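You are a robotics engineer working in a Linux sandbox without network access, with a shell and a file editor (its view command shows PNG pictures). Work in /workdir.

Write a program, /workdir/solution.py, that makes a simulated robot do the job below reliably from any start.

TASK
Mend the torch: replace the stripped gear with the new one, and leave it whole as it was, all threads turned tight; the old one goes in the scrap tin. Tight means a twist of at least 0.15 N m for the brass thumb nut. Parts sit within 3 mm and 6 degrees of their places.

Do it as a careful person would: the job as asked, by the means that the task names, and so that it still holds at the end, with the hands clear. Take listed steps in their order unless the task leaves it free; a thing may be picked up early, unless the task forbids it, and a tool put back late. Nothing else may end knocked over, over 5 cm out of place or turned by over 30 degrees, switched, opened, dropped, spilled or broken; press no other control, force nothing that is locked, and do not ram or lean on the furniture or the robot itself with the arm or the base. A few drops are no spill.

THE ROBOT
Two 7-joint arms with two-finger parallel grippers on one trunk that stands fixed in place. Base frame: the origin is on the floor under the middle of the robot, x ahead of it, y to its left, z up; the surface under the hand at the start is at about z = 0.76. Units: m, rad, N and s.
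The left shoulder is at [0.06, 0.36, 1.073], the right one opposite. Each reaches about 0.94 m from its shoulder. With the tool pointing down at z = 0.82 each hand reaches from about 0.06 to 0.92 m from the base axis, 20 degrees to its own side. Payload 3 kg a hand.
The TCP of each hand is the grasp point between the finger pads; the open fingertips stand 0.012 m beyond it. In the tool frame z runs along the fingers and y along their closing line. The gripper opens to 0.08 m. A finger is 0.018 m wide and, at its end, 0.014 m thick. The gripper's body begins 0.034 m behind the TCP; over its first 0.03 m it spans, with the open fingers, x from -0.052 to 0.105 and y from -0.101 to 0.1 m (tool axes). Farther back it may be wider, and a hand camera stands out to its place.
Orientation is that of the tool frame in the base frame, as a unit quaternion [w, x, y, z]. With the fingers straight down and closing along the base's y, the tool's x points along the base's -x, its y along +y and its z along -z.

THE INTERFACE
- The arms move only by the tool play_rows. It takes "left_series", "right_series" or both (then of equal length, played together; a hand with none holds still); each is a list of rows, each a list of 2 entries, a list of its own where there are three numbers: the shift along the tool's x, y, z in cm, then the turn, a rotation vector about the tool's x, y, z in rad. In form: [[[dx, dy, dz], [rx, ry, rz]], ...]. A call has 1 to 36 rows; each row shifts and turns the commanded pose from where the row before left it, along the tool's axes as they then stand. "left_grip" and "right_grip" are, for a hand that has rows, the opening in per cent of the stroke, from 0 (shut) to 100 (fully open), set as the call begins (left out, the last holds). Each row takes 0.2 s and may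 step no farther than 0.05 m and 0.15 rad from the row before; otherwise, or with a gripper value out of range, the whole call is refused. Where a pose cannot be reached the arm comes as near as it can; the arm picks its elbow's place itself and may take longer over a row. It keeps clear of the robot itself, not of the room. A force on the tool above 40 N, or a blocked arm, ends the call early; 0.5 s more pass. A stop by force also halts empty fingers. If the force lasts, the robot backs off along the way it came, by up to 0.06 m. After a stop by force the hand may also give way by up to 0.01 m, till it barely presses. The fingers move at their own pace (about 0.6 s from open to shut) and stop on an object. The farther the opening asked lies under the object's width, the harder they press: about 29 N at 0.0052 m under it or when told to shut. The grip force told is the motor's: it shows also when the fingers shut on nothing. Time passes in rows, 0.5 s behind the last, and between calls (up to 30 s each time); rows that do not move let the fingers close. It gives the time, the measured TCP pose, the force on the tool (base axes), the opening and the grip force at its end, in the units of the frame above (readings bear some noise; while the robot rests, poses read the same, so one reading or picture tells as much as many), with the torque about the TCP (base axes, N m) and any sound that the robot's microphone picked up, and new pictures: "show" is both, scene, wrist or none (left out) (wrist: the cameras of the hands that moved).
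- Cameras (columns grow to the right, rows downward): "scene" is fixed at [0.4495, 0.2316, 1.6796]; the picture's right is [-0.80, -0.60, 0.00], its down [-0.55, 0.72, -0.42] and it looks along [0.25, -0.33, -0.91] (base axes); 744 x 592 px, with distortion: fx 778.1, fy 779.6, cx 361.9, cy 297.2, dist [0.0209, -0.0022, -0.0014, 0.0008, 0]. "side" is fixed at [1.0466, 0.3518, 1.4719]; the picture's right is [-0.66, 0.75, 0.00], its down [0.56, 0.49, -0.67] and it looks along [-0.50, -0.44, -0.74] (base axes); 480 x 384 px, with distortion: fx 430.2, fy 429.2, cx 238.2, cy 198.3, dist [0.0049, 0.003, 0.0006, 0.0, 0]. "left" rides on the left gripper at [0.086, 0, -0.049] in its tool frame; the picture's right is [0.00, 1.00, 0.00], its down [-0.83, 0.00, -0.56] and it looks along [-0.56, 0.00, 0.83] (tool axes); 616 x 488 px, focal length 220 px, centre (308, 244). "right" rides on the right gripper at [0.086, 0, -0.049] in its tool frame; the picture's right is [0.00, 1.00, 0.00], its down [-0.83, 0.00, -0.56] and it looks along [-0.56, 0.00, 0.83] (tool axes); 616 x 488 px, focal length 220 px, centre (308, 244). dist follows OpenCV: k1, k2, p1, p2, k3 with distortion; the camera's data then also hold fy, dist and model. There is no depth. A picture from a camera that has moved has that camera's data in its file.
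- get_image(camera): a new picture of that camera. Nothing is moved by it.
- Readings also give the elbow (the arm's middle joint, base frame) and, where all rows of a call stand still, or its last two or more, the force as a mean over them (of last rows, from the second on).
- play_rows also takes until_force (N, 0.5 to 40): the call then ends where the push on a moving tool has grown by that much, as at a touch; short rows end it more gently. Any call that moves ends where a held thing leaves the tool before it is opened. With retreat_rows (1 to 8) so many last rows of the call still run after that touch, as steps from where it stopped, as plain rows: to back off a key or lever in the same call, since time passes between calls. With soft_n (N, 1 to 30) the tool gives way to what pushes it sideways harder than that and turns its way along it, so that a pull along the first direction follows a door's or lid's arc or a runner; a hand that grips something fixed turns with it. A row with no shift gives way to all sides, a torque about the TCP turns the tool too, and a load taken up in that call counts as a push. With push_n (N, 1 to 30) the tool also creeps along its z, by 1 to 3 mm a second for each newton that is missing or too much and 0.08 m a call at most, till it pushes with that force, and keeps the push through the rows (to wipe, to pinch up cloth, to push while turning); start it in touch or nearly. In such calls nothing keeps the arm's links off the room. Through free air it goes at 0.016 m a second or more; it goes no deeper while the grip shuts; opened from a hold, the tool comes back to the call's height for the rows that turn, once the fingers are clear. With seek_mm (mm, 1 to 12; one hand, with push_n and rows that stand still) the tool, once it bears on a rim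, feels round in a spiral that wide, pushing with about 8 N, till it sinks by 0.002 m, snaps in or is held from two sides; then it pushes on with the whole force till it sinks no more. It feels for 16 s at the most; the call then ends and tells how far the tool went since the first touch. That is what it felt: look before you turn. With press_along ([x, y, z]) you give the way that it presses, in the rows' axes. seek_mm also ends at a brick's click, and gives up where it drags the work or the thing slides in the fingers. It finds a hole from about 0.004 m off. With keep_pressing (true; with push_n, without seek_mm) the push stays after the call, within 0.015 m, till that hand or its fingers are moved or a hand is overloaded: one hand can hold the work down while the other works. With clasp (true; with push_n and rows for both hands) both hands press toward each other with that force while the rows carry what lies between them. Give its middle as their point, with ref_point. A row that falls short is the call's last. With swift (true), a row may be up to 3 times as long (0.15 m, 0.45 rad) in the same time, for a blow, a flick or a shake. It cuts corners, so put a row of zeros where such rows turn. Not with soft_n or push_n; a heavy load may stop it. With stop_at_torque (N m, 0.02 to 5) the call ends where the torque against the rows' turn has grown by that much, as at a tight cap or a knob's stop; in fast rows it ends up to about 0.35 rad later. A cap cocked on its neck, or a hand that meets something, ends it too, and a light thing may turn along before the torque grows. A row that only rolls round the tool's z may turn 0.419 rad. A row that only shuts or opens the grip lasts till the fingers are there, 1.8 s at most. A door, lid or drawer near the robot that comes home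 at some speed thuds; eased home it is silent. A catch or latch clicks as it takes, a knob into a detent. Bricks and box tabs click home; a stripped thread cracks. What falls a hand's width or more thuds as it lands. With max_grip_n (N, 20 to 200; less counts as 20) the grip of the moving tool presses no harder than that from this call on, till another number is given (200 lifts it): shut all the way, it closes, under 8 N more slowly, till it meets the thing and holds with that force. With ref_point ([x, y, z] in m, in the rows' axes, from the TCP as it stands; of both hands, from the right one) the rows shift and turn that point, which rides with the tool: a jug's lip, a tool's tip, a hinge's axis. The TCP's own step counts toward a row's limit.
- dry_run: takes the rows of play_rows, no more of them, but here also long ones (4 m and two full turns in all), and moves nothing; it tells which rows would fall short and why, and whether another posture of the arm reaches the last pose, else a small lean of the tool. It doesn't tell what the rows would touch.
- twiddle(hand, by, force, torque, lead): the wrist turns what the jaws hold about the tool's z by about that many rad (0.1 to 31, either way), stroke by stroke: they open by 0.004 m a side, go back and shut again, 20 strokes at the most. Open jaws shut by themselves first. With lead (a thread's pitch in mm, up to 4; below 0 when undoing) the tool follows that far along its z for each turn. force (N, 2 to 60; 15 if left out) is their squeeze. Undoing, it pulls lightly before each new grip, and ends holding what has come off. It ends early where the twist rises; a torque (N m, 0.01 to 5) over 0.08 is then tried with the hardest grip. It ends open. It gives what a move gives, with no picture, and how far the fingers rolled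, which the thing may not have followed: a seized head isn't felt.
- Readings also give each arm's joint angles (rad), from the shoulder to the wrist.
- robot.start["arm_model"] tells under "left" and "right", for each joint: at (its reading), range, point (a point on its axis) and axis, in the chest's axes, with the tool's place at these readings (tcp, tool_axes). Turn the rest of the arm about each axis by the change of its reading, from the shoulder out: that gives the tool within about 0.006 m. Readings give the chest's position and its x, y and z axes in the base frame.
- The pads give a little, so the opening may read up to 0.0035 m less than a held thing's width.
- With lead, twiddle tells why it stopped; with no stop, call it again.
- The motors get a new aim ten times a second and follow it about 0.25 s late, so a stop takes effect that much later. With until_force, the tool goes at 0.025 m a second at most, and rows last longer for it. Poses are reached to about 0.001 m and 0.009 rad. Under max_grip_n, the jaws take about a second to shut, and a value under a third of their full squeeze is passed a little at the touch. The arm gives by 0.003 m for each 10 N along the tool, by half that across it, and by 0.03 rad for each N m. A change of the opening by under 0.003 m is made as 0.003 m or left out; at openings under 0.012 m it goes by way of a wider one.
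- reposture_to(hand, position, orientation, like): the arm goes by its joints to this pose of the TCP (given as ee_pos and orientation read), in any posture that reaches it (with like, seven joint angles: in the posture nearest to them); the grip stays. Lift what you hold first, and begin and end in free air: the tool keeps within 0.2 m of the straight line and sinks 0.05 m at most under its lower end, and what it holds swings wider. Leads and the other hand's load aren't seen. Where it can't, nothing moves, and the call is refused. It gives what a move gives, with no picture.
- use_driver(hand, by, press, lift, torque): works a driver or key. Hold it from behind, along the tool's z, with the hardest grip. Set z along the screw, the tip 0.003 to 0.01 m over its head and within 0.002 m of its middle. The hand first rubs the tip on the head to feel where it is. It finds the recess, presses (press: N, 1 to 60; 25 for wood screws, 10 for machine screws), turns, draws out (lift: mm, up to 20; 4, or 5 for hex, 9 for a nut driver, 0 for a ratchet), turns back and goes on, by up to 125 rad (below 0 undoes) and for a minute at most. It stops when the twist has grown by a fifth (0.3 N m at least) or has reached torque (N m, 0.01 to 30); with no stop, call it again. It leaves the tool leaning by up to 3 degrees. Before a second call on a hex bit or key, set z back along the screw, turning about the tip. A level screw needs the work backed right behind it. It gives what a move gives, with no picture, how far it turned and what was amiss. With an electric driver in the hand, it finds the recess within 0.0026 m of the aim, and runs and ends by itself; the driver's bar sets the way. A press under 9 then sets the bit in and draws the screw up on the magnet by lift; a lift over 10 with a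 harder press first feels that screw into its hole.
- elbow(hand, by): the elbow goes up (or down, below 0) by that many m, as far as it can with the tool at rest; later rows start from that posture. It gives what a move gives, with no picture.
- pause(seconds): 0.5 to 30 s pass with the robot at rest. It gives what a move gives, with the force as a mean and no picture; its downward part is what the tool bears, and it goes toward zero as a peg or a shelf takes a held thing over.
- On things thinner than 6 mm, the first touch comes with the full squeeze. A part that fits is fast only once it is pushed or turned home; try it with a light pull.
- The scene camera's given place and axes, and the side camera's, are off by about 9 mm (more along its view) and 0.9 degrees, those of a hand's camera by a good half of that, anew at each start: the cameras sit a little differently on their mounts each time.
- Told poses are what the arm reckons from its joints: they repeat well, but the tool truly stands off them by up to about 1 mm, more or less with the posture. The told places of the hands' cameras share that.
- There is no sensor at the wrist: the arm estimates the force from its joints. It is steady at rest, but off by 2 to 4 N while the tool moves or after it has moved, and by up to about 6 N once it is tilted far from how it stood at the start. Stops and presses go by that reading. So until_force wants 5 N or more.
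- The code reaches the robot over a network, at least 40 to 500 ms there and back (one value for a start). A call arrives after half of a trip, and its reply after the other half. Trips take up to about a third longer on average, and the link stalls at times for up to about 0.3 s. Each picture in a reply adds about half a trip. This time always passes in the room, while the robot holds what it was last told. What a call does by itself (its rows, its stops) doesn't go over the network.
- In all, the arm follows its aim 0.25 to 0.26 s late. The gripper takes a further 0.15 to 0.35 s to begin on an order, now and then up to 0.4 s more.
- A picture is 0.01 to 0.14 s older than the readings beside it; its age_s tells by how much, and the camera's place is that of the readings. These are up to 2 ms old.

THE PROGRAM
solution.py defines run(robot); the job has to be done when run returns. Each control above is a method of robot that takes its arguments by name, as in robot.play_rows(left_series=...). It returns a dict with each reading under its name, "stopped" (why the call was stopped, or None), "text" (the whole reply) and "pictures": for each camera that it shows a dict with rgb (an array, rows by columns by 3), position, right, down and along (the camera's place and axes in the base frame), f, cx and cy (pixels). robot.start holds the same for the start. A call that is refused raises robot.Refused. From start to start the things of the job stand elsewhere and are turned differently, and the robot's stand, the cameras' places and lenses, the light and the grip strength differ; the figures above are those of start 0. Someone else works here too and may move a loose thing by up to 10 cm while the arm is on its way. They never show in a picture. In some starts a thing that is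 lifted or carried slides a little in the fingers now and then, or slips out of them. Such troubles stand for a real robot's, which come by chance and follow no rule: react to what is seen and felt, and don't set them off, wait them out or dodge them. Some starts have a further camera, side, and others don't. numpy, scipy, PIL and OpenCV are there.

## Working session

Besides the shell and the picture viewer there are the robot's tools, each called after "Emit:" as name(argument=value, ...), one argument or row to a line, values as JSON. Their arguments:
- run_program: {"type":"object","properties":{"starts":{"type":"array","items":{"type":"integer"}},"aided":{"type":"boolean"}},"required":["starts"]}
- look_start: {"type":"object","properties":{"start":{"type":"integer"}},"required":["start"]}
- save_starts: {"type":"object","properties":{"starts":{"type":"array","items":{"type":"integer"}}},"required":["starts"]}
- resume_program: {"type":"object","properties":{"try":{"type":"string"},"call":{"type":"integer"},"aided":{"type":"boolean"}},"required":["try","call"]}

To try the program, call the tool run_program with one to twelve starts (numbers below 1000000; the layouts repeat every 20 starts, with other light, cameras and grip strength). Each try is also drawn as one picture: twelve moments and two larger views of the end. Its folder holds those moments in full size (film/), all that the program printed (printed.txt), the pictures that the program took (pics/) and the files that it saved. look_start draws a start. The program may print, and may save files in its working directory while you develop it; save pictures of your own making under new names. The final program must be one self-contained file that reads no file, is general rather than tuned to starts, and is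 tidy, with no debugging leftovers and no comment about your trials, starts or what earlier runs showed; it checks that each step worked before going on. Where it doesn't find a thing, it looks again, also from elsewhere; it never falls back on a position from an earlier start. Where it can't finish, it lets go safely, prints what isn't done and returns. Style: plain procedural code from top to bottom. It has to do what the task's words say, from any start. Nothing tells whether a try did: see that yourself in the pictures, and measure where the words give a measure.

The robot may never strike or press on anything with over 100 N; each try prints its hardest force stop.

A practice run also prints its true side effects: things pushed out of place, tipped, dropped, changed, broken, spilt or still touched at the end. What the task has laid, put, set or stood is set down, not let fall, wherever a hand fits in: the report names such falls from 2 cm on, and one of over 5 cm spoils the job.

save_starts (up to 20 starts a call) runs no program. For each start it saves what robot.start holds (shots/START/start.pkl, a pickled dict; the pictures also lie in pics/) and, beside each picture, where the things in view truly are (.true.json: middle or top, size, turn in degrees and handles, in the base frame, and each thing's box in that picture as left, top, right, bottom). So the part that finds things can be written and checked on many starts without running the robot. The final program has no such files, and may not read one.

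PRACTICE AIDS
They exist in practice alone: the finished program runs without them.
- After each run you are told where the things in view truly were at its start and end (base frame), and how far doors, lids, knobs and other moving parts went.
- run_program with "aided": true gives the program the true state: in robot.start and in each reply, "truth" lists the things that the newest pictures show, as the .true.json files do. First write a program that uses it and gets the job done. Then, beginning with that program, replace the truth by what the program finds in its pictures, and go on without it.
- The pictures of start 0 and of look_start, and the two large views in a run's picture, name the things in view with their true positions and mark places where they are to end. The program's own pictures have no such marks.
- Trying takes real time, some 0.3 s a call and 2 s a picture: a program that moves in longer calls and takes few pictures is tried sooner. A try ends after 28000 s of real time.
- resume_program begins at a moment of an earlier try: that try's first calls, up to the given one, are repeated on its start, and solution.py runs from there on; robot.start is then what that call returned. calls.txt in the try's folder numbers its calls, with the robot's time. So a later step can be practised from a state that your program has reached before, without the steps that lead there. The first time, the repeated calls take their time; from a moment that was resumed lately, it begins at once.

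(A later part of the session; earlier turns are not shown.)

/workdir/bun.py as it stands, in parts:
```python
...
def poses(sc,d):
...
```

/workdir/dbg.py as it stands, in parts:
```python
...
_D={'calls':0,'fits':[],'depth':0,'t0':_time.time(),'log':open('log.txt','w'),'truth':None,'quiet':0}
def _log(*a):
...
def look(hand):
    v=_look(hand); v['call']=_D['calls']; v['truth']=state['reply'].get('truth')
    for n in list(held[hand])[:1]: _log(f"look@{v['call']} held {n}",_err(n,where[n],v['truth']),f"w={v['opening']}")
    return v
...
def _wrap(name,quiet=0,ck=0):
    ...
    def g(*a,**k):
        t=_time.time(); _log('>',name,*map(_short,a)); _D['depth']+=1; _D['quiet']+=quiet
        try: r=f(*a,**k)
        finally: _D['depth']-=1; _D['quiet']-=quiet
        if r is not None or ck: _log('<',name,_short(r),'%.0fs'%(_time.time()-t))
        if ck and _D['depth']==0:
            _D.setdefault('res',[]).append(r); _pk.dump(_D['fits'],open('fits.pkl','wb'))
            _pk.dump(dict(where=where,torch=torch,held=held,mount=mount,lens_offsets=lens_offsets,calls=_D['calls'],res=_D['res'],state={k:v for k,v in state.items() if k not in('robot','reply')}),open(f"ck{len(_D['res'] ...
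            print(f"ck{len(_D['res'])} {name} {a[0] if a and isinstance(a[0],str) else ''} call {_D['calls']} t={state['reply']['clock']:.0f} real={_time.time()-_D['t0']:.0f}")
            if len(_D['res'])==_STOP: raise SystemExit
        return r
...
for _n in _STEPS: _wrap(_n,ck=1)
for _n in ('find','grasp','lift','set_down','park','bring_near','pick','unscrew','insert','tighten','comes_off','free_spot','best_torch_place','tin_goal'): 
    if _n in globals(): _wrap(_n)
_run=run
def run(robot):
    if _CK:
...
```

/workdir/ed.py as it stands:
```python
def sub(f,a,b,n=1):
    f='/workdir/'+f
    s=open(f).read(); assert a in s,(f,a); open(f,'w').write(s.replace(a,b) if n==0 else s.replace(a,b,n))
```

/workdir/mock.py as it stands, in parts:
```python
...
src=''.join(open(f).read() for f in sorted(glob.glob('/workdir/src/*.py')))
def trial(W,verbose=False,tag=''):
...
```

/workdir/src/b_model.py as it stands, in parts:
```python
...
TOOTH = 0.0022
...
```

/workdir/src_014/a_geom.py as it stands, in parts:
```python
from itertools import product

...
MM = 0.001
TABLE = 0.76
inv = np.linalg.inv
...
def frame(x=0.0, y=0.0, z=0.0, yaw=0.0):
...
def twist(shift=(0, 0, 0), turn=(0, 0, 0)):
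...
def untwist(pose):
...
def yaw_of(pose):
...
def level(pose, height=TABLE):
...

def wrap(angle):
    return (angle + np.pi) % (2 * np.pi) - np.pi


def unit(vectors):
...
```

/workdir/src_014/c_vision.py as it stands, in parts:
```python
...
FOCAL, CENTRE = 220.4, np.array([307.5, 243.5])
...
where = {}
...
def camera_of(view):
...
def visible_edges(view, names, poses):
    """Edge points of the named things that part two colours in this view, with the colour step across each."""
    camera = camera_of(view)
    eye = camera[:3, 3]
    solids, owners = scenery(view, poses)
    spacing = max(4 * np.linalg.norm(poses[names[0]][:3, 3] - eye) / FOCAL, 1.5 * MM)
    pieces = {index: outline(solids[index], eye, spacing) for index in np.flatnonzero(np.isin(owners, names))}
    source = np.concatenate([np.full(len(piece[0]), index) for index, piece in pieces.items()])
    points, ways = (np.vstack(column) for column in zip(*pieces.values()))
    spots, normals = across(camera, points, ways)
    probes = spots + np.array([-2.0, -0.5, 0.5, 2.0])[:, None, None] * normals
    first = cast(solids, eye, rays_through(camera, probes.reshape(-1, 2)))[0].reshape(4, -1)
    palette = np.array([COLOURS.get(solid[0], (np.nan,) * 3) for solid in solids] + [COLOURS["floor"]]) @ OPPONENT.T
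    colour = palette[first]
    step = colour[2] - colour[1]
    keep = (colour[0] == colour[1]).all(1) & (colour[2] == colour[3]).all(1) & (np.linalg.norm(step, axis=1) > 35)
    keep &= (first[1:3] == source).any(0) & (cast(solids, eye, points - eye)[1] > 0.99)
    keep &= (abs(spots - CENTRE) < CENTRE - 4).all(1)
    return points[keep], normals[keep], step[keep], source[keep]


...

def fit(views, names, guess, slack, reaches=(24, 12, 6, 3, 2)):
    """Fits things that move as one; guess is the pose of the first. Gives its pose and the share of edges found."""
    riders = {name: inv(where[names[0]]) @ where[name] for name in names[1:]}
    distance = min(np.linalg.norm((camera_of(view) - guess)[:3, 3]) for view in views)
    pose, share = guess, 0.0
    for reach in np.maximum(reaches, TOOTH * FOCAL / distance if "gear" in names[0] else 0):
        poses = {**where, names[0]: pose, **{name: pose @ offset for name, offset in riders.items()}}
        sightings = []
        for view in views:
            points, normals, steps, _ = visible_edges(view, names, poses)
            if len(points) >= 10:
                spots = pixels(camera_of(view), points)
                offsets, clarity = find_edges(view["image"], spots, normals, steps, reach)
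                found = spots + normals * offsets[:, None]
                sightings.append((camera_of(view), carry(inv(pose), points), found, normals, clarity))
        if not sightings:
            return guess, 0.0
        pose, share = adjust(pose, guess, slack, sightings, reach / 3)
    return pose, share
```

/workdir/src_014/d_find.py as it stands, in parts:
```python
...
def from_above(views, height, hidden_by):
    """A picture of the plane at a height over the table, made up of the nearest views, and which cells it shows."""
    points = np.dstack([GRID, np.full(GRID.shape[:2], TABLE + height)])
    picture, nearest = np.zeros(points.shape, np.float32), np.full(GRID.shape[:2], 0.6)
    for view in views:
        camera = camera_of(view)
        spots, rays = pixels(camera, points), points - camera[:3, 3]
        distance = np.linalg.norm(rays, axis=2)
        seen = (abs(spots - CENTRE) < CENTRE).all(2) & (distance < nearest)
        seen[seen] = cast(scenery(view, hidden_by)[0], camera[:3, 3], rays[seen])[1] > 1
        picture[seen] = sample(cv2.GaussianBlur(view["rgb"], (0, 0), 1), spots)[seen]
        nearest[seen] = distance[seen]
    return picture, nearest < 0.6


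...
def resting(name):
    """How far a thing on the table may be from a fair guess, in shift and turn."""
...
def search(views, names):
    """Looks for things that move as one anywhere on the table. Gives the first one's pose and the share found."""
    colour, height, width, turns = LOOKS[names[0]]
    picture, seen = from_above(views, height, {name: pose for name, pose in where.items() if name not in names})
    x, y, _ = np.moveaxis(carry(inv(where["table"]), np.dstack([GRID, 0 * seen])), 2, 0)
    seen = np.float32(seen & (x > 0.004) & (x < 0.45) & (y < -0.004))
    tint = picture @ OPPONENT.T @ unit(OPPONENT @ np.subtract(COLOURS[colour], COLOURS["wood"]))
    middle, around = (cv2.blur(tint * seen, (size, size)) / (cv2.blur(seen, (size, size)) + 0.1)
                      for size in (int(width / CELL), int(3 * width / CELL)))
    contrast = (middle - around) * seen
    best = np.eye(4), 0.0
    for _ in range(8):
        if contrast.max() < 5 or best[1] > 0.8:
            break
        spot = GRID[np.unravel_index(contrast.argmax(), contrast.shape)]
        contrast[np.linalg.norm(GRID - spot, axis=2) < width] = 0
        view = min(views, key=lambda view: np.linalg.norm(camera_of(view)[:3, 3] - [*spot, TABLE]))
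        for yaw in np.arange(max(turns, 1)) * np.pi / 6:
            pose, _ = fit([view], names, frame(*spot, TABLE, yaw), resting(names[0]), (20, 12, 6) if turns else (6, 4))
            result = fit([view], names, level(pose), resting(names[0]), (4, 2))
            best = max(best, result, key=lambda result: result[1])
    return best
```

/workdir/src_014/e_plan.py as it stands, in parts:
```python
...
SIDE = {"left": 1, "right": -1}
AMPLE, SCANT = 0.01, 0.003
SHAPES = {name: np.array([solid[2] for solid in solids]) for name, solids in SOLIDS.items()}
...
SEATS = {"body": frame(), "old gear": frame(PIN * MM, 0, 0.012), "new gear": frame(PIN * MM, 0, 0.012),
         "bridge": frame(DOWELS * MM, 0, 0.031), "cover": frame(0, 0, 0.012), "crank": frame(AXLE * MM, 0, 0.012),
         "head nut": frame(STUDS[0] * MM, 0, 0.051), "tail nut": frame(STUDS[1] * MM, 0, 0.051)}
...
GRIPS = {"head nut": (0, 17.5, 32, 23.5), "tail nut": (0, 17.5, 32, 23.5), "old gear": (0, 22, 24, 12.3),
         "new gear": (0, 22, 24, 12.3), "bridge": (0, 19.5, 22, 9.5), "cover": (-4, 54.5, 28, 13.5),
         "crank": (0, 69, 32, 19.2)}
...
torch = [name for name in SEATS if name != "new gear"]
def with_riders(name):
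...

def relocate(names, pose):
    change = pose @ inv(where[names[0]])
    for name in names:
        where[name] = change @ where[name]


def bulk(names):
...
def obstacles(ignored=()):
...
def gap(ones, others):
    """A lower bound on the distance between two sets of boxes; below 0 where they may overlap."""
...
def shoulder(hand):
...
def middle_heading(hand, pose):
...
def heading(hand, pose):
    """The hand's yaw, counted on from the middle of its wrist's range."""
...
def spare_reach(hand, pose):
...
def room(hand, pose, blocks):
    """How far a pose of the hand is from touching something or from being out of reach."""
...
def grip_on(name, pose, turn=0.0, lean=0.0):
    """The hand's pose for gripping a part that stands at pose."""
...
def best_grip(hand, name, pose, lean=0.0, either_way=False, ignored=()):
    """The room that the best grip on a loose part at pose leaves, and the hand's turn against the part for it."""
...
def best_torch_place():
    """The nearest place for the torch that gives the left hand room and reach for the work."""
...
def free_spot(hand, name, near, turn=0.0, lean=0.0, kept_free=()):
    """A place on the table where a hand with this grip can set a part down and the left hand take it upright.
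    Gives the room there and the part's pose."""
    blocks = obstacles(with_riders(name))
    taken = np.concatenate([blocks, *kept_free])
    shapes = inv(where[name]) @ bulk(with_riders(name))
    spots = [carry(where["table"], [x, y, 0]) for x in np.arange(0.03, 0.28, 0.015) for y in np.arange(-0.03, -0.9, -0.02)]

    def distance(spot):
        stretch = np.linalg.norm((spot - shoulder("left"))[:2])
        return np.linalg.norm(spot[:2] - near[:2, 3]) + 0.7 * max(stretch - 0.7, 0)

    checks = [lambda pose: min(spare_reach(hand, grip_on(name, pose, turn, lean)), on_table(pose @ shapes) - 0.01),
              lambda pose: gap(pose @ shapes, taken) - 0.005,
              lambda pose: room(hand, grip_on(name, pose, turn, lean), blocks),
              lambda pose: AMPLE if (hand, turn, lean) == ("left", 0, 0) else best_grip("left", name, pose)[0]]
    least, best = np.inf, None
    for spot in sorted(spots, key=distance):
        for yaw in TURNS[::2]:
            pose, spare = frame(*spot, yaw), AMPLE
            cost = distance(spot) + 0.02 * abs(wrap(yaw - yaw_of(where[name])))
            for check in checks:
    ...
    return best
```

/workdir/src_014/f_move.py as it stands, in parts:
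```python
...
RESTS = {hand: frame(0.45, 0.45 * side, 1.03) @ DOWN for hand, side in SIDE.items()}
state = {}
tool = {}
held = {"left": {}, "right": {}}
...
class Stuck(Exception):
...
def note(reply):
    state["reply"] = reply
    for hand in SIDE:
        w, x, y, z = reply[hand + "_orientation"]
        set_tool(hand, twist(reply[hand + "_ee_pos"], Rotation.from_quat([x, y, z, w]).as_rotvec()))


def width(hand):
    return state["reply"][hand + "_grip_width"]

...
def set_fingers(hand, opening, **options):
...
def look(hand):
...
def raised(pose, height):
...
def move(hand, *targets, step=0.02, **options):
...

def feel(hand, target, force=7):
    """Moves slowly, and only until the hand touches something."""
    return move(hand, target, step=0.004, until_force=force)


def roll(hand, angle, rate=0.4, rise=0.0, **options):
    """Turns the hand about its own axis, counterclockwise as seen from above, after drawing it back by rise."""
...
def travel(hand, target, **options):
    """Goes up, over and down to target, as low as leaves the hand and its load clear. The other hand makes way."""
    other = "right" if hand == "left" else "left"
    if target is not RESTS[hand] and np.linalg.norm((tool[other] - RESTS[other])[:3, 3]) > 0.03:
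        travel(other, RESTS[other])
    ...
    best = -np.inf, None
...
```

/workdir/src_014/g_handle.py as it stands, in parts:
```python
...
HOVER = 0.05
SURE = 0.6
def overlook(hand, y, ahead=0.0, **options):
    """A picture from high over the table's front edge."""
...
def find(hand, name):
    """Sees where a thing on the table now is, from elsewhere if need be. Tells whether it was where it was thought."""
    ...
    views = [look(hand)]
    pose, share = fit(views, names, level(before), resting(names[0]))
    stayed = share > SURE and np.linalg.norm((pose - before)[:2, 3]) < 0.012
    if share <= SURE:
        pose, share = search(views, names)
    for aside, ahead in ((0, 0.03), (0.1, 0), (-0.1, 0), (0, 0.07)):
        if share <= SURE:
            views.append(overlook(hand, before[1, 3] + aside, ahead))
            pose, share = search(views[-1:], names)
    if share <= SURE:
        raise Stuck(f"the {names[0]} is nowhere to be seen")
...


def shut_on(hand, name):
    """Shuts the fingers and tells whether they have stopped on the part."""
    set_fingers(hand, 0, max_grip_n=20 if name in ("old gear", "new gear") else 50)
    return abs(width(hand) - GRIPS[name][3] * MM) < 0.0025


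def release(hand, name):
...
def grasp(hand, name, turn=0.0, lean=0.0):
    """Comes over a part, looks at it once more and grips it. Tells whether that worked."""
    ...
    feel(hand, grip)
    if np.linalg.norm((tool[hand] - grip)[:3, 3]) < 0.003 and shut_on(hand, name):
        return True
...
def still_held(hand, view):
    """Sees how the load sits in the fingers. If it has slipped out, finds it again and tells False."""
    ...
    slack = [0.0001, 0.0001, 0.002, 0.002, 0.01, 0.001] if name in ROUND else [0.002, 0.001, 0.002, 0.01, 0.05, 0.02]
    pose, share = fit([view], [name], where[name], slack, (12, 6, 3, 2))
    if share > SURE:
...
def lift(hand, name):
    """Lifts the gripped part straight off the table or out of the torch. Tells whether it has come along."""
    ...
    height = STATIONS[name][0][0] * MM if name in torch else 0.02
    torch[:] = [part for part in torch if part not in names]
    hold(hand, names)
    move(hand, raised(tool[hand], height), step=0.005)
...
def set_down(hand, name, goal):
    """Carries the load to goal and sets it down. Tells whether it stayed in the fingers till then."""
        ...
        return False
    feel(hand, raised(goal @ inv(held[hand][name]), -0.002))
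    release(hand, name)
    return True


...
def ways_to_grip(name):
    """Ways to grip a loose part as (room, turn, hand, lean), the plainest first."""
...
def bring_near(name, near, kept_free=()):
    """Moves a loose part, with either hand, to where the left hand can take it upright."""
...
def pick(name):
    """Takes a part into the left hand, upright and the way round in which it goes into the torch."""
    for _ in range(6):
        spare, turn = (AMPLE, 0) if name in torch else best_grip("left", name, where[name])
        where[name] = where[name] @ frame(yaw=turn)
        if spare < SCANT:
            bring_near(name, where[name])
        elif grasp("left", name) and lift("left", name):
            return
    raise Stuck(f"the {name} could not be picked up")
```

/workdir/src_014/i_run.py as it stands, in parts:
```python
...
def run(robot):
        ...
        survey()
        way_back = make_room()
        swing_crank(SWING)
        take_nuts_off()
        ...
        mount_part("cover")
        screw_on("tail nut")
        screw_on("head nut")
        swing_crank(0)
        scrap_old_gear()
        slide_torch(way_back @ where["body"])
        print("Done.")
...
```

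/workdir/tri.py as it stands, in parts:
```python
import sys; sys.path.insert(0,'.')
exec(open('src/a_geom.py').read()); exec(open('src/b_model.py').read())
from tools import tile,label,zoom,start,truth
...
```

```bash
cd /workdir && python3 - <<'E'
from ed import sub
sub('src/e_plan.py','"bridge": (0, 19.5, 22, 9.5)','"bridge": (0, 21, 19, 10.5)')
sub('src/f_move.py','''def feel(hand, target, force=7):
    """Moves slowly, and only until the hand touches something."""
    return move(hand, target, step=0.004, until_force=force)
''','''def feel(hand, target):
    """Moves slowly until the hand is there, or has touched something twice."""
    if move(hand, target, step=0.004, until_force=7) and distance(tool[hand], target) > 0.004:
        move(hand, target, step=0.004, until_force=7)
''')
sub('src/a_geom.py','''def wrap(angle):''','''def distance(one, other):
    return np.linalg.norm(one[:3, 3] - other[:3, 3])


def wrap(angle):''')
sub('src/c_vision.py','''    spacing = max(4 * np.linalg.norm(poses[names[0]][:3, 3] - eye) / FOCAL, 1.5 * MM)''','''    spacing = max(4 * distance(poses[names[0]], camera) / FOCAL, 1.5 * MM)''')
sub('src/c_vision.py','''    distance = min(np.linalg.norm((camera_of(view) - guess)[:3, 3]) for view in views)
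    pose, share = guess, 0.0
    for reach in np.maximum(reaches, TOOTH * FOCAL / distance if "gear" in names[0] else 0):''','''    nearest = min(distance(camera_of(view), guess) for view in views)
    pose, share = guess, 0.0
    for reach in np.maximum(reaches, TOOTH * FOCAL / nearest if "gear" in names[0] else 0):''')
sub('src/c_vision.py','reaches=(24, 12, 6, 3, 2)):','reaches=(12, 6, 3, 2)):')
sub('src/d_find.py','''        distance = np.linalg.norm(rays, axis=2)
        seen = (abs(spots - CENTRE) < CENTRE).all(2) & (distance < nearest)''','''        length = np.linalg.norm(rays, axis=2)
        seen = (abs(spots - CENTRE) < CENTRE).all(2) & (length < nearest)''')
sub('src/d_find.py','nearest[seen] = distance[seen]','nearest[seen] = length[seen]')
sub('src/d_find.py','key=lambda view: np.linalg.norm(camera_of(view)[:3, 3] - [*spot, TABLE]))','key=lambda view: distance(camera_of(view), frame(*spot, TABLE)))')
sub('src/e_plan.py','    def distance(spot):','    def detour(spot):')
sub('src/e_plan.py','sorted(spots, key=distance)','sorted(spots, key=detour)')
sub('src/e_plan.py','cost = distance(spot) +','cost = detour(spot) +')
sub('src/f_move.py','np.linalg.norm((tool[other] - RESTS[other])[:3, 3]) > 0.03','distance(tool[other], RESTS[other]) > 0.03')
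g='src/g_handle.py'
sub(g,'''    pose, share = fit(views, names, level(before), resting(names[0]))
    stayed = share > SURE and np.linalg.norm((pose - before)[:2, 3]) < 0.012
    if share <= SURE:
        pose, share = search(views, names)
    for aside, ahead in ((0, 0.03), (0.1, 0), (-0.1, 0), (0, 0.07)):
        if share <= SURE:
            views.append(overlook(hand, before[1, 3] + aside, ahead))
            pose, share = search(views[-1:], names)
''','''    pose, share = fit(views, names, level(before), resting(names[0]), (24, 12, 6, 3, 2))
    stayed = share > SURE and distance(pose, level(before)) < 0.012
    if share <= SURE:
        pose, share = search(views, names)
    for aside, ahead in ((0, 0.03), (0.1, 0), (-0.1, 0), (0.22, 0), (-0.22, 0), (0, 0.07)):
        if share <= SURE:
            pose, share = search([overlook(hand, before[1, 3] + aside, ahead)], names)
''')
sub(g,'max_grip_n=20 if name in ("old gear", "new gear") else 50)','max_grip_n=20 if "gear" in name else 36)')
sub(g,'np.linalg.norm((tool[hand] - grip)[:3, 3]) < 0.003','distance(tool[hand], grip) < 0.003')
sub(g,'where[name], slack, (12, 6, 3, 2))','where[name], slack)')
sub(g,'''    feel(hand, raised(goal @ inv(held[hand][name]), -0.002))
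    release''','''    feel(hand, raised(goal @ inv(held[hand][name]), -0.002))
    if (where[name] - goal)[2, 3] > 0.012:
        raise Stuck(f"something is in the way of the {name}")
    release''')
sub(g,'''    for _ in range(6):
        spare, turn = (AMPLE, 0) if name in torch else best_grip("left", name, where[name])
        where[name] = where[name] @ frame(yaw=turn)
        if spare < SCANT:
            bring_near(name, where[name])
        elif grasp("left", name) and lift("left", name):
            return
''','''    for _ in range(8):
        if name in held["left"]:
            return
        spare, turn = (AMPLE, 0) if name in torch else best_grip("left", name, where[name])
        where[name] = where[name] @ frame(yaw=turn)
        if spare < SCANT:
            bring_near(name, where[name])
        elif grasp("left", name):
            lift("left", name)
''')
sub(g,'''    torch[:] = [part for part in torch if part not in names]
    hold''','''    detach(names)
    hold''')
sub('src/e_plan.py','''def relocate(names, pose):''','''def detach(names):
    torch[:] = [name for name in torch if name not in names]


def relocate(names, pose):''')
E
cat > src/h_steps.py <<'E'


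# ---------------------------------------------------------------- work at the torch

# Stops on a part's way in, in mm: height over its seat, and shift toward the tail that keeps it off the head's flange.
STATIONS = {"old gear": [(60, 0)], "new gear": [(60, 0), (20, 0)], "bridge": [(42, 0), (14, 0)],
            "cover": [(65, 2.5), (34, 2.5), (20, 0)], "head nut": [(30, 0), (11, 0)], "tail nut": [(30, 0), (11, 0)]}
THREAD, PITCH, FREE_TURNS = 0.0062, 0.001, 5.7
NUDGE = 0.1
# Pressed down this hard, the torch stays put on the table up to a twist of about 0.25 N m on a nut.
PRESS = 18


def follow_torch(view, pivot="body", turn=0.0):
    """Follows small shifts of the torch while the hand works at it. It may also have turned about a pivot."""
    names = sorted(torch, key=lambda name: name != pivot)
    slack = [0.003, 0.003, 0.001, 0.004, 0.004, 0.03 + abs(turn)]
    pose, share = fit([view], names, where[pivot] @ frame(yaw=turn / 2), slack, (16, 10, 6, 3, 2))
    if share > 0.5:
        relocate(names, pose)


def seen_in_torch(name, turn=0.1):
    """Looks at a part in the torch. Gives its shift and turn against its seat, or None if it is not there."""
    find("left", "body")
    pose, share = fit([look("left")], [name], where[name], [0.003, 0.003, 0.003, 0.05, 0.05, turn])
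    return untwist(inv(where["body"] @ SEATS[name]) @ pose) if share > SURE else None


def slide_torch(goal, slack):
    """Slides the whole torch over the table by its head nut."""
    for _ in range(4):
        if distance(level(goal), level(where["body"])) < slack:
            return
        if grasp("left", "head nut", -yaw_of(where["head nut"])):
            shift = frame(*(goal - where["body"])[:2, 3])
            move("left", shift @ tool["left"], step=0.004)
            relocate(torch, shift @ where["body"])
            release("left", "head nut")
            find("left", "body")


def make_room():
    """Brings the new gear and the torch to where the left hand can work."""
    goal = best_torch_place()
    future = goal @ SHAPES["body"]
    for _ in range(4):
        in_the_way = distance(goal, where["body"]) > 0.006 and gap(bulk(["new gear"]), future) < 0.02
        if not in_the_way and best_grip("left", "new gear", where["new gear"])[0] > SCANT:
            break
        bring_near("new gear", where["new gear"], [future])
    slide_torch(goal, 0.006)


def swing_crank(goal):
    """Turns the crank by its hub until it stands at the angle goal against the torch."""
    for _ in range(6):
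        angle = wrap(yaw_of(where["crank"]) - yaw_of(where["body"]))
        if abs(angle - goal) < (0.2 if goal else 0.04):
            return
        if grasp("left", "crank"):
            roll("left", goal - angle, 0.08)
            where["crank"] = where["crank"] @ frame(yaw=goal - angle)
            release("left", "crank")
            seen = seen_in_torch("crank", 0.5)
            if seen is not None:
                where["crank"] = where["body"] @ SEATS["crank"] @ frame(yaw=seen[5])
    raise Stuck("the crank would not turn")


def stroke_limits(nut):
    """The least and greatest heading between which the left hand can turn freely over a nut."""
    seat, blocks = where["body"] @ SEATS[nut], obstacles(torch + [nut])
    yaws = middle_heading("left", seat) + np.arange(-2.3, 2.31, 0.1)
    rooms = np.array([room("left", grip_on(nut, seat, yaw - yaw_of(seat)), blocks) for yaw in yaws])
    changes = np.flatnonzero(np.diff(np.r_[0, rooms > SCANT, 0]))
    first, after = max(changes.reshape(-1, 2), key=lambda run: run[1] - run[0], default=(0, 0))
    if after - first < 4:
        raise Stuck(f"there is no room to turn the {nut}")
    return yaws[first], yaws[after - 1]


def leeway(nut, way):
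    """How far the left hand can still turn a nut that way round (1: undoing, -1: doing up)."""
    return way * (stroke_limits(nut)[int(way > 0)] - heading("left", tool["left"]))


def nut_seat(nut, yaw, rise):
    return SEATS[nut] @ frame(z=rise, yaw=yaw - yaw_of(where["body"]))


def regrip(nut, way, rise=0.0):
    """Opens round a nut that stands rise over its seat and grips it afresh for a full stroke that way round."""
    yaw = stroke_limits(nut)[int(way < 0)]
    set_fingers("left", GRIPS[nut][2] * MM)
    roll("left", yaw - heading("left", tool["left"]), rise=0.01)
    where[nut] = where["body"] @ nut_seat(nut, yaw, rise)
    follow_torch(look("left"))
    move("left", grip_on(nut, where[nut]), step=0.004)
    if not shut_on("left", nut):
        raise Stuck(f"the {nut} is not between the fingers")


def turn_nut(angle, rate=0.4, **options):
    """Makes one stroke and gives the turns made."""
    start = heading("left", tool["left"])
    roll("left", angle, rate, **options)
    return abs(heading("left", tool["left"]) - start) / (2 * np.pi)


def drags_torch(nut, angle, most, **options):
    """Nudges the gripped nut round, by most rad in all, and tells as soon as the torch has come along by angle."""
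    start, way = yaw_of(where["body"]), np.sign(angle)
    for _ in range(round(most / NUDGE)):
        if leeway(nut, way) < NUDGE:
            regrip(nut, way)
        roll("left", way * NUDGE, 0.026, **options)
        follow_torch(look("left"), nut, way * NUDGE)
        if wrap(yaw_of(where["body"]) - start) / angle > 1:
            return True
    return False


def comes_off(nut):
    """Lifts the gripped nut a little and sees whether the torch stays on the table."""
    grip = tool["left"]
    move("left", raised(grip, 0.005), step=0.002)
    rest = [name for name in torch if name != nut]
    pose, _ = fit([look("left")], rest, where["body"], [0.003, 0.003, 0.005, 0.03, 0.03, 0.03])
    if ((pose - where["body"]) @ SEATS[nut])[2, 3] < 0.002:
        return True
    move("left", grip, step=0.002)
    return False


def unscrew(nut):
    """Undoes a nut stroke by stroke and lifts it off. Tells whether it is in the hand."""
    if not any(grasp("left", nut, stroke_limits(nut)[0] - yaw_of(where[nut])) for _ in range(4)):
        raise Stuck(f"the {nut} could not be gripped")
    if drags_torch(nut, 0.2, 0.6, push_n=PRESS):
        raise Stuck(f"the {nut} would not come loose")
    turns = 0.05
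    while turns < 12:
        regrip(nut, 1, min(turns * PITCH, THREAD))
        turns += turn_nut(leeway(nut, 1))
        if turns > THREAD / PITCH + 0.3 and comes_off(nut):
            where[nut] = where["body"] @ nut_seat(nut, heading("left", tool["left"]), THREAD + 0.005)
            return lift("left", nut)
    raise Stuck(f"the {nut} would not come off")


def insert(name, seat):
    """Lowers the held part to seat, a pose in the torch, looking on the way. Tells whether it got there."""
    def aim(height, shift=0, aside=0):
        return where["body"] @ frame(shift * MM, aside * MM, height * MM) @ seat @ inv(held["left"][name])

    # The cover hides what is under it, so the torch is first looked at from beside it.
    lookout = 130 * np.sign(inv(where["body"])[1, 3]) if name == "cover" else 0
    for _ in range(5):
        travel("left", aim(*STATIONS[name][0], lookout))
        if not find("left", "body"):
            continue
        for station in STATIONS[name]:
            feel("left", aim(*station))
            view = look("left")
            follow_torch(view)
            if not still_held("left", view):
                return False
        feel("left", aim(*STATIONS[name][-1]))
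        feel("left", aim(-1.5))
        if not still_held("left", look("left")):
            return False
        if (where[name] - where["body"] @ seat)[2, 3] < 0.002:
            return True
        move("left", raised(tool["left"], (aim(*STATIONS[name][0]) - tool["left"])[2, 3]), step=0.005)
    raise Stuck(f"the {name} would not go in")


def mount_part(name):
    """Puts a part from the table into its place in the torch, and sees that it sits there."""
    names = with_riders(name)
    for _ in range(5):
        pick(name)
        if not insert(name, SEATS[name]):
            continue
        release("left", name)
        torch.extend(names)
        seen = seen_in_torch(name)
        if seen is None:
            detach(names)
            find("left", name)
        elif np.linalg.norm(seen[:3]) < 0.0025 and np.linalg.norm(seen[3:5]) < 0.07:
            return relocate(names, where["body"] @ SEATS[name])
        else:
            relocate(names, where["body"] @ SEATS[name] @ twist(seen[:3], seen[3:]))
    raise Stuck(f"the {name} does not sit in its place")


def tighten(nut):
    """Runs the gripped nut down until the torch turns with it, and twists it on with the torch pressed to the table.
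    Tells whether it is tight, which shows in that the torch can be turned back by it."""
    turns = 0.0
    while turns < FREE_TURNS - 0.02:
        stroke = min(leeway(nut, -1), 2 * np.pi * (FREE_TURNS - turns))
        turns += turn_nut(-stroke, push_n=10) if turns < 0.7 else turn_nut(-stroke)
        regrip(nut, -1, THREAD - turns * PITCH)
    start = yaw_of(where["body"])
    for _ in range(3):
        if not drags_torch(nut, -0.05, 9):
            break
        regrip(nut, -1)
        drags_torch(nut, -0.06, 0.9, push_n=PRESS)
        regrip(nut, 1)
        back = max(wrap(start - yaw_of(where["body"])) - NUDGE / 2, 0.05)
        if drags_torch(nut, back, back + 2 * NUDGE):
            release("left", nut)
            return True
    release("left", nut)
    return False


def screw_on(nut):
    for _ in range(4):
        pick(nut)
        if insert(nut, nut_seat(nut, stroke_limits(nut)[1], THREAD)):
            torch.append(nut)
            held["left"] = {}
            if tighten(nut):
                return
            unscrew(nut)
    raise Stuck(f"the {nut} would not come tight")


# ---------------------------------------------------------------- the old gear

def tin_goal(hand, turn, lean):
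    """The room that a hand with this grip has in the tin, and the old gear's pose there."""
    middle = where["tin"][:2, 3]
    goal = frame(*middle + 0.006 * unit(shoulder(hand)[:2] - middle), TABLE + 0.004)
    spare, yaw = best_grip(hand, "old gear", goal, lean, ignored=["tin"])
    return spare, goal @ frame(yaw=yaw - turn)


def put_in_tin(hand, turn, lean):
    """Lays the held old gear in the tin, or back on the table if the tin is out of reach. Tells if it is seen there."""
    for _ in range(4):
        spare, goal = tin_goal(hand, turn, lean)
        if spare < -0.01:
            break
        travel(hand, raised(goal @ inv(held[hand]["old gear"]), HOVER))
        if find(hand, "tin"):
            goal = tin_goal(hand, turn, lean)[1]
            if not set_down(hand, "old gear", goal):
                return False
            if fit([look(hand)], ["old gear"], goal, resting("old gear"))[1] > 0.5:
                return True
            find(hand, "old gear")
            return distance(where["old gear"], where["tin"]) < 0.025
    set_down(hand, "old gear", free_spot(hand, "old gear", where["old gear"], turn, lean)[1])
    return False


def scrap_old_gear():
    for _ in range(6):
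        ways = [(min(spare, tin_goal(hand, turn, lean)[0], 0.008) - 0.005 * abs(lean), turn, hand, lean)
                for spare, turn, hand, lean in ways_to_grip("old gear")]
        spare, turn, hand, lean = max(ways, key=lambda way: way[0])
        if spare < -0.01:
            bring_near("old gear", where["tin"])
        elif grasp(hand, "old gear", turn, lean) and lift(hand, "old gear") and put_in_tin(hand, turn, lean):
            return
    raise Stuck("the old gear is not in the tin")
E
python3 - <<'E'
from ed import sub
i='src/i_run.py'
sub(i,'''        way_back = make_room()
''','''        home = where["body"]
        make_room()
''')
sub(i,'''        screw_on("tail nut")
        screw_on("head nut")
''','''        screw_on("head nut")
        screw_on("tail nut")
''')
sub(i,'slide_torch(way_back @ where["body"])','slide_torch(home, 0.025)')
sub(i,'''    for hand in SIDE:
        if held[hand]:
            name = next(iter(held[hand]))
            set_down(hand, name, free_spot(hand, name, where[name])[1])
        set_fingers(hand, max(width(hand) + 0.008, 0.024))
        travel(hand, RESTS[hand])
''','''    """Sets down whatever is still held and takes the hands clear."""
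    for hand in SIDE:
        for name in list(held[hand])[:1]:
            with suppress(Stuck):
                set_down(hand, name, free_spot(hand, name, where[name])[1])
        held[hand] = {}
        set_fingers(hand, min(max(width(hand) + 0.008, 0.019), 0.08))
        travel(hand, RESTS[hand])
''')
sub('src/a_geom.py','from itertools import product','from contextlib import suppress\nfrom itertools import product')
sub('dbg.py',"'tighten','comes_off','free_spot','best_torch_place','tin_goal')","'tighten','comes_off','free_spot','best_torch_place','drags_torch','put_in_tin')")
sub('dbg.py','''            print(f"ck{len(_D['res'])} {name} {a[0] if a and isinstance(a[0],str) else ''} call {_D['calls']} t={state['reply']['clock']:.0f} real={_time.time()-_D['t0']:.0f}")''','''            _log(f"ck{len(_D['res'])} {name} {a[0] if a and isinstance(a[0],str) else ''} call {_D['calls']} t={state['reply']['clock']:.0f} real={_time.time()-_D['t0']:.0f}")''')
sub('dbg.py','''    for n in list(held[hand])[:1]: _log(''','''    _nt=[o for o in v['truth'] or [] if 'thumb' in o['name']]; _bd=[o for o in v['truth'] or [] if 'torch body' in o['name']]
    if _D.get('nutlog') and _bd: _log('nuts',[(round((o['yaw']-_bd[0]['yaw'])%360),round(o['centre'][2]*1e3)) for o in _nt],'body',_bd[0]['yaw'])
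    for n in list(held[hand])[:1]: _log(''')
sub('dbg.py','''_run=run
''','''_dt=drags_torch
def drags_torch(*a,**k):
    _D['nutlog']=1
    try: return _dt(*a,**k)
    finally: _D['nutlog']=0
_run=run
''')
E
cat mock.py | head -120; cat mockall.sh
```

```text
"""kinematic mock: perfect vision, checks reach / clearance along every row"""
import sys,glob,pickle,time
src=''.join(open(f).read() for f in sorted(glob.glob('/workdir/src/*.py')))
def trial(W,verbose=False,tag=''):
    G={}; exec(compile(src,'solution','exec'),G); np=G['np']; globals().update({k:G[k] for k in('frame','twist','inv','gap','yaw_of')})
    where,tool,held=G['where'],G['tool'],G['held']; out=[]; wd={'left':.03,'right':.03}; S={'worst':(1,''),'reach':(1,''),'calls':0,'rows':0,'looks':0,'top':0}; stack=[]
    def survey(): where.update(W)
    def play(hand,rows,opening=None,**o):
        S['calls']+=1; S['rows']+=len(rows)
        if opening is not None: wd[hand]=opening
        for sh,tu in rows:
            assert np.linalg.norm(sh)<=5 and (np.linalg.norm(tu)<=.15 or (np.linalg.norm(sh)+abs(tu[0])+abs(tu[1])==0 and abs(tu[2])<=.419)),(sh,tu)
            G['set_tool'](hand,tool[hand]@twist(np.array(sh)/100,tu))
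            r=G['spare_reach'](hand,tool[hand]); S['reach']=min(S['reach'],(r,'/'.join(stack)))
            if held[hand]: S['top']=max(S['top'],min(where[n][2,3] for n in held[hand])-.76)
            for n in where:
                if n in held[hand] or n=='table': continue
                g=gap(tool[hand]@(G['HAND'] if 'travel' in stack or n=='leaflet' else G['HAND'][6:]),G['bulk']([n]))
                if held[hand] and 'travel' in stack: g=min(g,gap(G['bulk'](held[hand]),G['bulk']([n])))
                if n not in G['torch'] or 'travel' in stack or g<.002: S['worst']=min(S['worst'],(g,n+' '+'/'.join(stack)))
        if 'stop_at_torque' in o and abs(rows[0][1][2])<.1: return 'torque'
    def look(hand): S['looks']+=1; return {'opening':wd[hand]}
    def shut_on(hand,name): wd[hand]=G['GRIPS'][name][3]*1e-3; S['calls']+=1; return True
    G.update(survey=survey,play=play,look=look,shut_on=shut_on,width=lambda h:wd[h],note=lambda r:None,fit=lambda v,n,g,*a:(where['body']@G['SEATS'][n[0]] if n[0] in G['torch'] and n[0]!='crank' else where[n[0]],1.),print=lambda *a:out.append(' '.join(map(str,a))))
    pp=lambda T:f"({T[0,3]:.3f},{T[1,3]:.3f},{np.degrees(yaw_of(T)):.0f})"
    def wrapf(n):
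        f=G[n]
        def g(*a,**k):
            stack.append(n+''.join(':'+x for x in a if isinstance(x,str))); t=time.time()
            try: r=f(*a,**k)
            finally: stack.pop()
            if n=='free_spot' and 'later_spots' not in stack: out.append(f"{a[0][0]}:{a[1]}{pp(r[1]) if r[1] is not None else None}{r[0]*1e3:.0f}"+(f"/{time.time()-t:.0f}s" if time.time()-t>2 else ''))
            if n=='best_torch_place': out.append('shift'+str(((r-where['body'])[:2,3]*1e3).round())+'%.0f'%(1e3*min(G['room']('left',p,G['obstacles'](G['torch']+['new gear'])) for p in G['work_poses'](r)[:8])))
            if n=='stroke_limits' and a[0] not in S: S[a[0]]=1; out.append('%.1f'%(r[1]-r[0]))
            if n=='grasp' and (a[0]=='right' or len(a)>3 and a[3]): out.append(f'[{a[0]} {a[1]} {a[3]}]')
            return r
        G[n]=g
    for n in('travel','free_spot','best_torch_place','stroke_limits','grasp','set_down','insert','unscrew','tighten','lift','slide_torch','swing_crank','bring_near','scrap_old_gear','later_spots'): wrapf(n)
    tool.update(G['RESTS'])
    class R: start=None; Refused=KeyboardInterrupt
    t=time.time(); G['run'](R)
    print(tag,' '.join(out),f"\n     gap {S['worst'][0]*1e3:.0f} {S['worst'][1]}; reach {S['reach'][0]*1e3:.0f} {S['reach'][1]}; calls {S['calls']} looks {S['looks']} rows {S['rows']} top {S['top']:.3f} {time.time()-t:.0f}s",flush=True)
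if __name__=='__main__':
    L=pickle.load(open('layouts.pkl','rb'))
    for s in sys.argv[1:] or L: trial(L[int(s)],tag=str(s))
export OMP_NUM_THREADS=1; (python3 mock.py 0 1 2 3 4 5 6 7 8 9 > /tmp/m1 2>&1 & python3 mock.py 10 11 12 13 14 15 16 17 18 19 > /tmp/m2 2>&1; wait); cat /tmp/m1 /tmp/m2 | sed 's/l://g; s/0\.\([0-9][0-9][0-9]\)/\1/g; s/ nut//g; s/ gear//g; s/grasp:left://g'
```

```bash
cd /workdir && python3 - <<'E'
from ed import sub
sub('mock.py',"    pp=lambda T","    G['drags_torch']=lambda nut,angle,most,**o: angle<0 or not o\n    pp=lambda T")
E
bash mockall.sh
```

```text
0 shift[-21.   0.]25 4.6 head(703,297,60)10 4.6 tail(748,277,0)10 cover(703,217,-30)10 bridge(627,-083,0)10 old(627,-143,-90)4 [right old 0] Done. 
     gap 4 crank cover; reach 18 unscrew:tail; calls 330 looks 105 rows 2088 top 111 8s
1 shift[-28.  14.]33 r:new(728,-049,-90)10 [right new 0.3] 4.6 head(745,471,90)7 4.6 tail(790,471,0)7 cover(805,331,180)10 bridge(760,411,-90)10 old(835,431,-120)10/2s old(728,-049,0)10 [right old -0.7] Done. 
     gap 4 crank cover; reach -87 scrap_old_gear/traveright; calls 357 looks 113 rows 2395 top 114 23s
2 shift[0. 0.]37 4.6 head(580,380,60)8 4.6 tail(594,-020,60)9 cover(640,360,-120)8 bridge(624,020,-120)10 old(594,-080,-120)10 Done. 
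     gap 4 leaflet new; reach 26 traveleft; calls 322 looks 103 rows 1968 top 092 11s
3 shift[0. 0.]22 4.6 head(564,339,90)7 4.6 tail(639,-041,120)7 cover(639,419,-90)10 bridge(594,-001,-150)8 old(594,-101,-90)10 Done. 
     gap 4 crank cover; reach 0 traveleft; calls 322 looks 103 rows 2012 top 092 9s
4 shift[-28.   0.]15 new(639,-132,-90)10 [left new 0.3] 4.6 head(640,328,60)10 4.6 tail(579,-131,60)9 cover(640,248,0)2 bridge(594,-072,-90)7 old(594,-212,-90)10 [right old 0] Done. 
     gap 4 crank cover; reach 15 set_down:left:old; calls 347 looks 110 rows 2176 top 092 13s
5 shift[-21.   0.]19 4.6 head(703,388,0)10 1.5 tail(580,-112,30)10 cover(657,328,-60)9 bridge(581,068,0)10 old(640,-092,-60)10 Done. 
     gap 4 crank cover; reach 7 traveleft; calls 504 looks 140 rows 2141 top 092 13s
6 shift[0. 0.]48 4.6 head(628,048,60)10 4.6 tail(703,008,0)9 cover(705,428,180)10 bridge(689,068,-120)10 old(703,-092,-120)10 Done. 
     gap 4 crank cover; reach 1 traveleft; calls 322 looks 103 rows 1987 top 104 12s
7 shift[0. 0.]17 4.6 head(579,417,-30)10 4.6 tail(714,117,0)8 cover(654,497,180)4 bridge(579,337,0)10 old(639,017,-120)10 Done. 
     gap 4 crank cover; reach 28 set_down:left:cover/traveleft; calls 322 looks 103 rows 2001 top 092 10s
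8 shift[0. 0.]18 4.6 head(631,496,90)10 4.6 tail(706,056,30)10 cover(706,136,0)8 bridge(631,256,0)10 old(661,-084,-90)10 [right old 0] Done. 
     gap 4 crank cover; reach 49 traveright; calls 323 looks 103 rows 2020 top 096 7s
9 shift[-14.   0.]20 new(679,-022,180)10 4.6 head(664,278,0)6 4.6 tail(664,-142,0)7 cover(739,378,-120)9 bridge(679,118,180)10 old(694,-082,-90)10 [right old 0] Done. 
     gap 4 crank cover; reach -7 traveright; calls 339 looks 108 rows 2078 top 092 7s
10 shift[0. 0.]23 new(668,048,150)10 [left new -0.3] 4.6 head(743,408,90)10 0.9 tail(623,088,30)8 cover(683,368,-60)8 bridge(608,148,-30)9 old(593,-112,-60)9 [right old 0] Done. 
     gap 4 crank cover; reach 36 unscrew:tail/tail/traveleft; calls 677 looks 175 rows 2438 top 092 14s
11 shift[-14.   0.]19 new(653,-032,-120)10 [left new -0.3] 4.6 head(578,008,60)9 1.4 tail(593,-052,30)10 cover(668,328,-60)10 bridge(593,068,-30)10 old(653,-132,-60)10 [right old 0] Done. 
     gap 3 leaflet tighten:tail; reach 26 set_down:left:old; calls 529 looks 146 rows 2261 top 092 13s
12 shift[0. 0.]38 new(629,-051,150)8 [left new 0.3] 4.6 head(733,369,90)6 4.6 tail(614,-131,0)7 cover(703,309,180)6 bridge(734,-031,0)10 old(764,069,0)4 [right old 0.3] Done. 
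     gap -32 cover scrap_old_gear/grasp:right:old; reach -9 scrap_old_gear/grasp:right:old/traveright; calls 332 looks 106 rows 2118 top 092 19s
13 shift[0. 0.]47 4.6 head(640,430,60)10/2s 4.6 tail(594,-030,60)10 cover(655,350,180)10 bridge(699,110,0)9 old(594,-090,-90)10 Done. 
     gap 4 crank cover; reach 19 traveleft; calls 322 looks 103 rows 2001 top 092 11s
14 shift[0. 0.]55 new(765,080,-60)10 [left new -0.5] 4.6 head(735,520,90)10 4.6 tail(705,060,90)3 cover(795,440,180)10 bridge(765,020,-90)9 old(735,-040,-90)10 [right old -0.7] Done. 
     gap 4 crank cover; reach 4 set_down:left:tail/traveleft; calls 332 looks 106 rows 2106 top 092 13s
15 shift[-21.   0.]18 new(680,110,150)8 4.6 head(770,350,-90)10 4.6 tail(665,050,0)7 cover(695,350,-90)10 bridge(680,190,0)10 old(710,-030,-90)10 [right old 0.3] Done. 
     gap -9 leaflet scrap_old_gear/set_down:right:old/traveright; reach 19 traveright; calls 339 looks 108 rows 2098 top 174 10s
16 shift[-14.   0.]20 r:new(735,-040,30)10 [right new -0.5] 4.6 head(765,360,60)8 4.6 tail(675,-040,60)9 cover(690,280,-90)9 bridge(675,120,180)10 old(690,-100,-90)10 [right old 0] Done. 
     gap 4 crank cover; reach 12 traveright; calls 340 looks 108 rows 2147 top 092 6s
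17 shift[-35.   0.]16 r:new(635,-072,-90)9 [right new 0] 4.6 head(575,-132,0)10 4.6 tail(575,-192,60)10 cover(589,388,-90)8 bridge(575,-072,0)8 old(635,-152,-90)10 [right old 0] Done. 
     gap 4 crank cover; reach 18 set_down:left:tail/traveleft; calls 348 looks 110 rows 2223 top 104 8s
18 shift[0. 0.]38 r:new(685,-090,-90)10 [right new 0] 4.6 head(685,170,-30)6 4.6 tail(715,350,60)10 cover(760,290,-120)10 bridge(685,110,0)4 old(715,410,-120)10 old(685,-110,0)10 [right old 0] Done. 
     gap 4 crank cover; reach -2 traveright; calls 342 looks 109 rows 2244 top 114 12s
19 shift[-7.  0.]17 r:new(746,-020,30)10 [right new 0] 4.6 head(716,-080,0)7 4.6 tail(776,020,60)4 cover(791,480,180)3 bridge(731,120,180)9 old(731,040,-30)9 tail(761,-000,-120)8 [left tail 0.3] [left old 0.3] Done. 
     gap 4 crank cover; reach 4 set_down:left:tail; calls 348 looks 111 rows 2181 top 104 14s
```

```bash
cd /workdir && cat > /tmp/dbgm.py <<'E'
import sys; sys.path.insert(0,'/workdir')
import mock,pickle
mock.src=mock.src.replace('''    return move(hand, *best[1], target''','''    if best[0]<.004: sys.stdout.write(f"travel {hand} {list(held[hand])} {best[0]*1e3:.0f} "+' '.join(f"({p[0,3]*1e3:.0f},{p[1,3]*1e3:.0f},{p[2,3]*1e3:.0f},h{np.degrees(heading(hand,p)):.0f},m{np.degrees(middle_heading(hand,p)):.0f},r{spare_reach(hand,p)*1e3:.0f},g{gap(p@moving,blocks)*1e3:.0f})" for p in [tool[hand],*best[1],target])+'\\n')
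    return move(hand, *best[1], target''').replace('import cv2','import cv2,sys')
L=pickle.load(open('/workdir/layouts.pkl','rb'))
for s in sys.argv[1:]:
    W=L[int(s)]; print({n:(W[n][:2,3]*1e3).round() for n in ('body','tin','leaflet','table')}); mock.trial(W,tag=s)
E
python3 /tmp/dbgm.py 1 12 15 9
```

```text
{'body': array([811., 110.]), 'tin': array([ 926., -140.]), 'leaflet': array([926., 146.]), 'table': array([685., 501.])}
travel right ['old gear'] -77 (732,-56,801,h-60,m70,r31,g45) (732,-56,837,h-60,m70,r35,g60) (742,-99,837,h56,m67,r-58,g43) (912,-141,837,h180,m60,r22,g33) (912,-141,837,h180,m60,r22,g33)
1 shift[-28.  14.]33 r:new gear(0.728,-0.049,-90)10 [right new gear 0.3] 4.6 l:head nut(0.745,0.471,90)7 4.6 l:tail nut(0.790,0.471,0)7 l:cover(0.805,0.331,180)10 l:bridge(0.760,0.411,-90)10 l:old gear(0.835,0.431,-120)10 l:old gear(0.728,-0.049,0)10 [right old gear -0.7] Done. 
     gap 4 crank grasp:left:cover; reach -87 scrap_old_gear/travel:right; calls 357 looks 113 rows 2395 top 0.114 12s
{'body': array([686.,  96.]), 'tin': array([ 679., -134.]), 'leaflet': array([814.,  16.]), 'table': array([583., 398.])}
travel right [] 3 (450,-450,1030,h0,m33,r228,g240) (450,-450,1030,h0,m33,r228,g240) (605,-190,1030,h-15,m63,r148,g187) (761,71,1030,h-30,m77,r-9,g65) (761,71,831,h-30,m77,r5,g0)
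12 shift[0. 0.]38 l:new gear(0.629,-0.051,150)8 [left new gear 0.3] 4.6 l:head nut(0.733,0.369,90)6 4.6 l:tail nut(0.614,-0.131,0)7 l:cover(0.703,0.309,180)6 l:bridge(0.734,-0.031,0)10 l:old gear(0.764,0.069,0)4 [right old gear 0.3] Done. 
     gap -32 cover scrap_old_gear/grasp:right:old gear; reach -9 scrap_old_gear/grasp:right:old gear/travel:right; calls 332 looks 106 rows 2118 top 0.092 10s
{'body': array([789., 131.]), 'tin': array([842., -78.]), 'leaflet': array([872., 202.]), 'table': array([635., 540.])}
15 shift[-21.   0.]18 l:new gear(0.680,0.110,150)8 4.6 l:head nut(0.770,0.350,-90)10 4.6 l:tail nut(0.665,0.050,0)7 l:cover(0.695,0.350,-90)10 l:bridge(0.680,0.190,0)10 l:old gear(0.710,-0.030,-90)10 [right old gear 0.3] Done. 
     gap -9 leaflet scrap_old_gear/set_down:right:old gear/travel:right; reach 19 travel:right; calls 339 looks 108 rows 2098 top 0.174 5s
{'body': array([768., 127.]), 'tin': array([792., -49.]), 'leaflet': array([861., 176.]), 'table': array([634., 548.])}
9 shift[-14.   0.]20 l:new gear(0.679,-0.022,180)10 4.6 l:head nut(0.664,0.278,0)6 4.6 l:tail nut(0.664,-0.142,0)7 l:cover(0.739,0.378,-120)9 l:bridge(0.679,0.118,180)10 l:old gear(0.694,-0.082,-90)10 [right old gear 0] Done. 
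     gap 4 crank grasp:left:cover; reach -7 travel:right; calls 339 looks 108 rows 2078 top 0.092 6s
```

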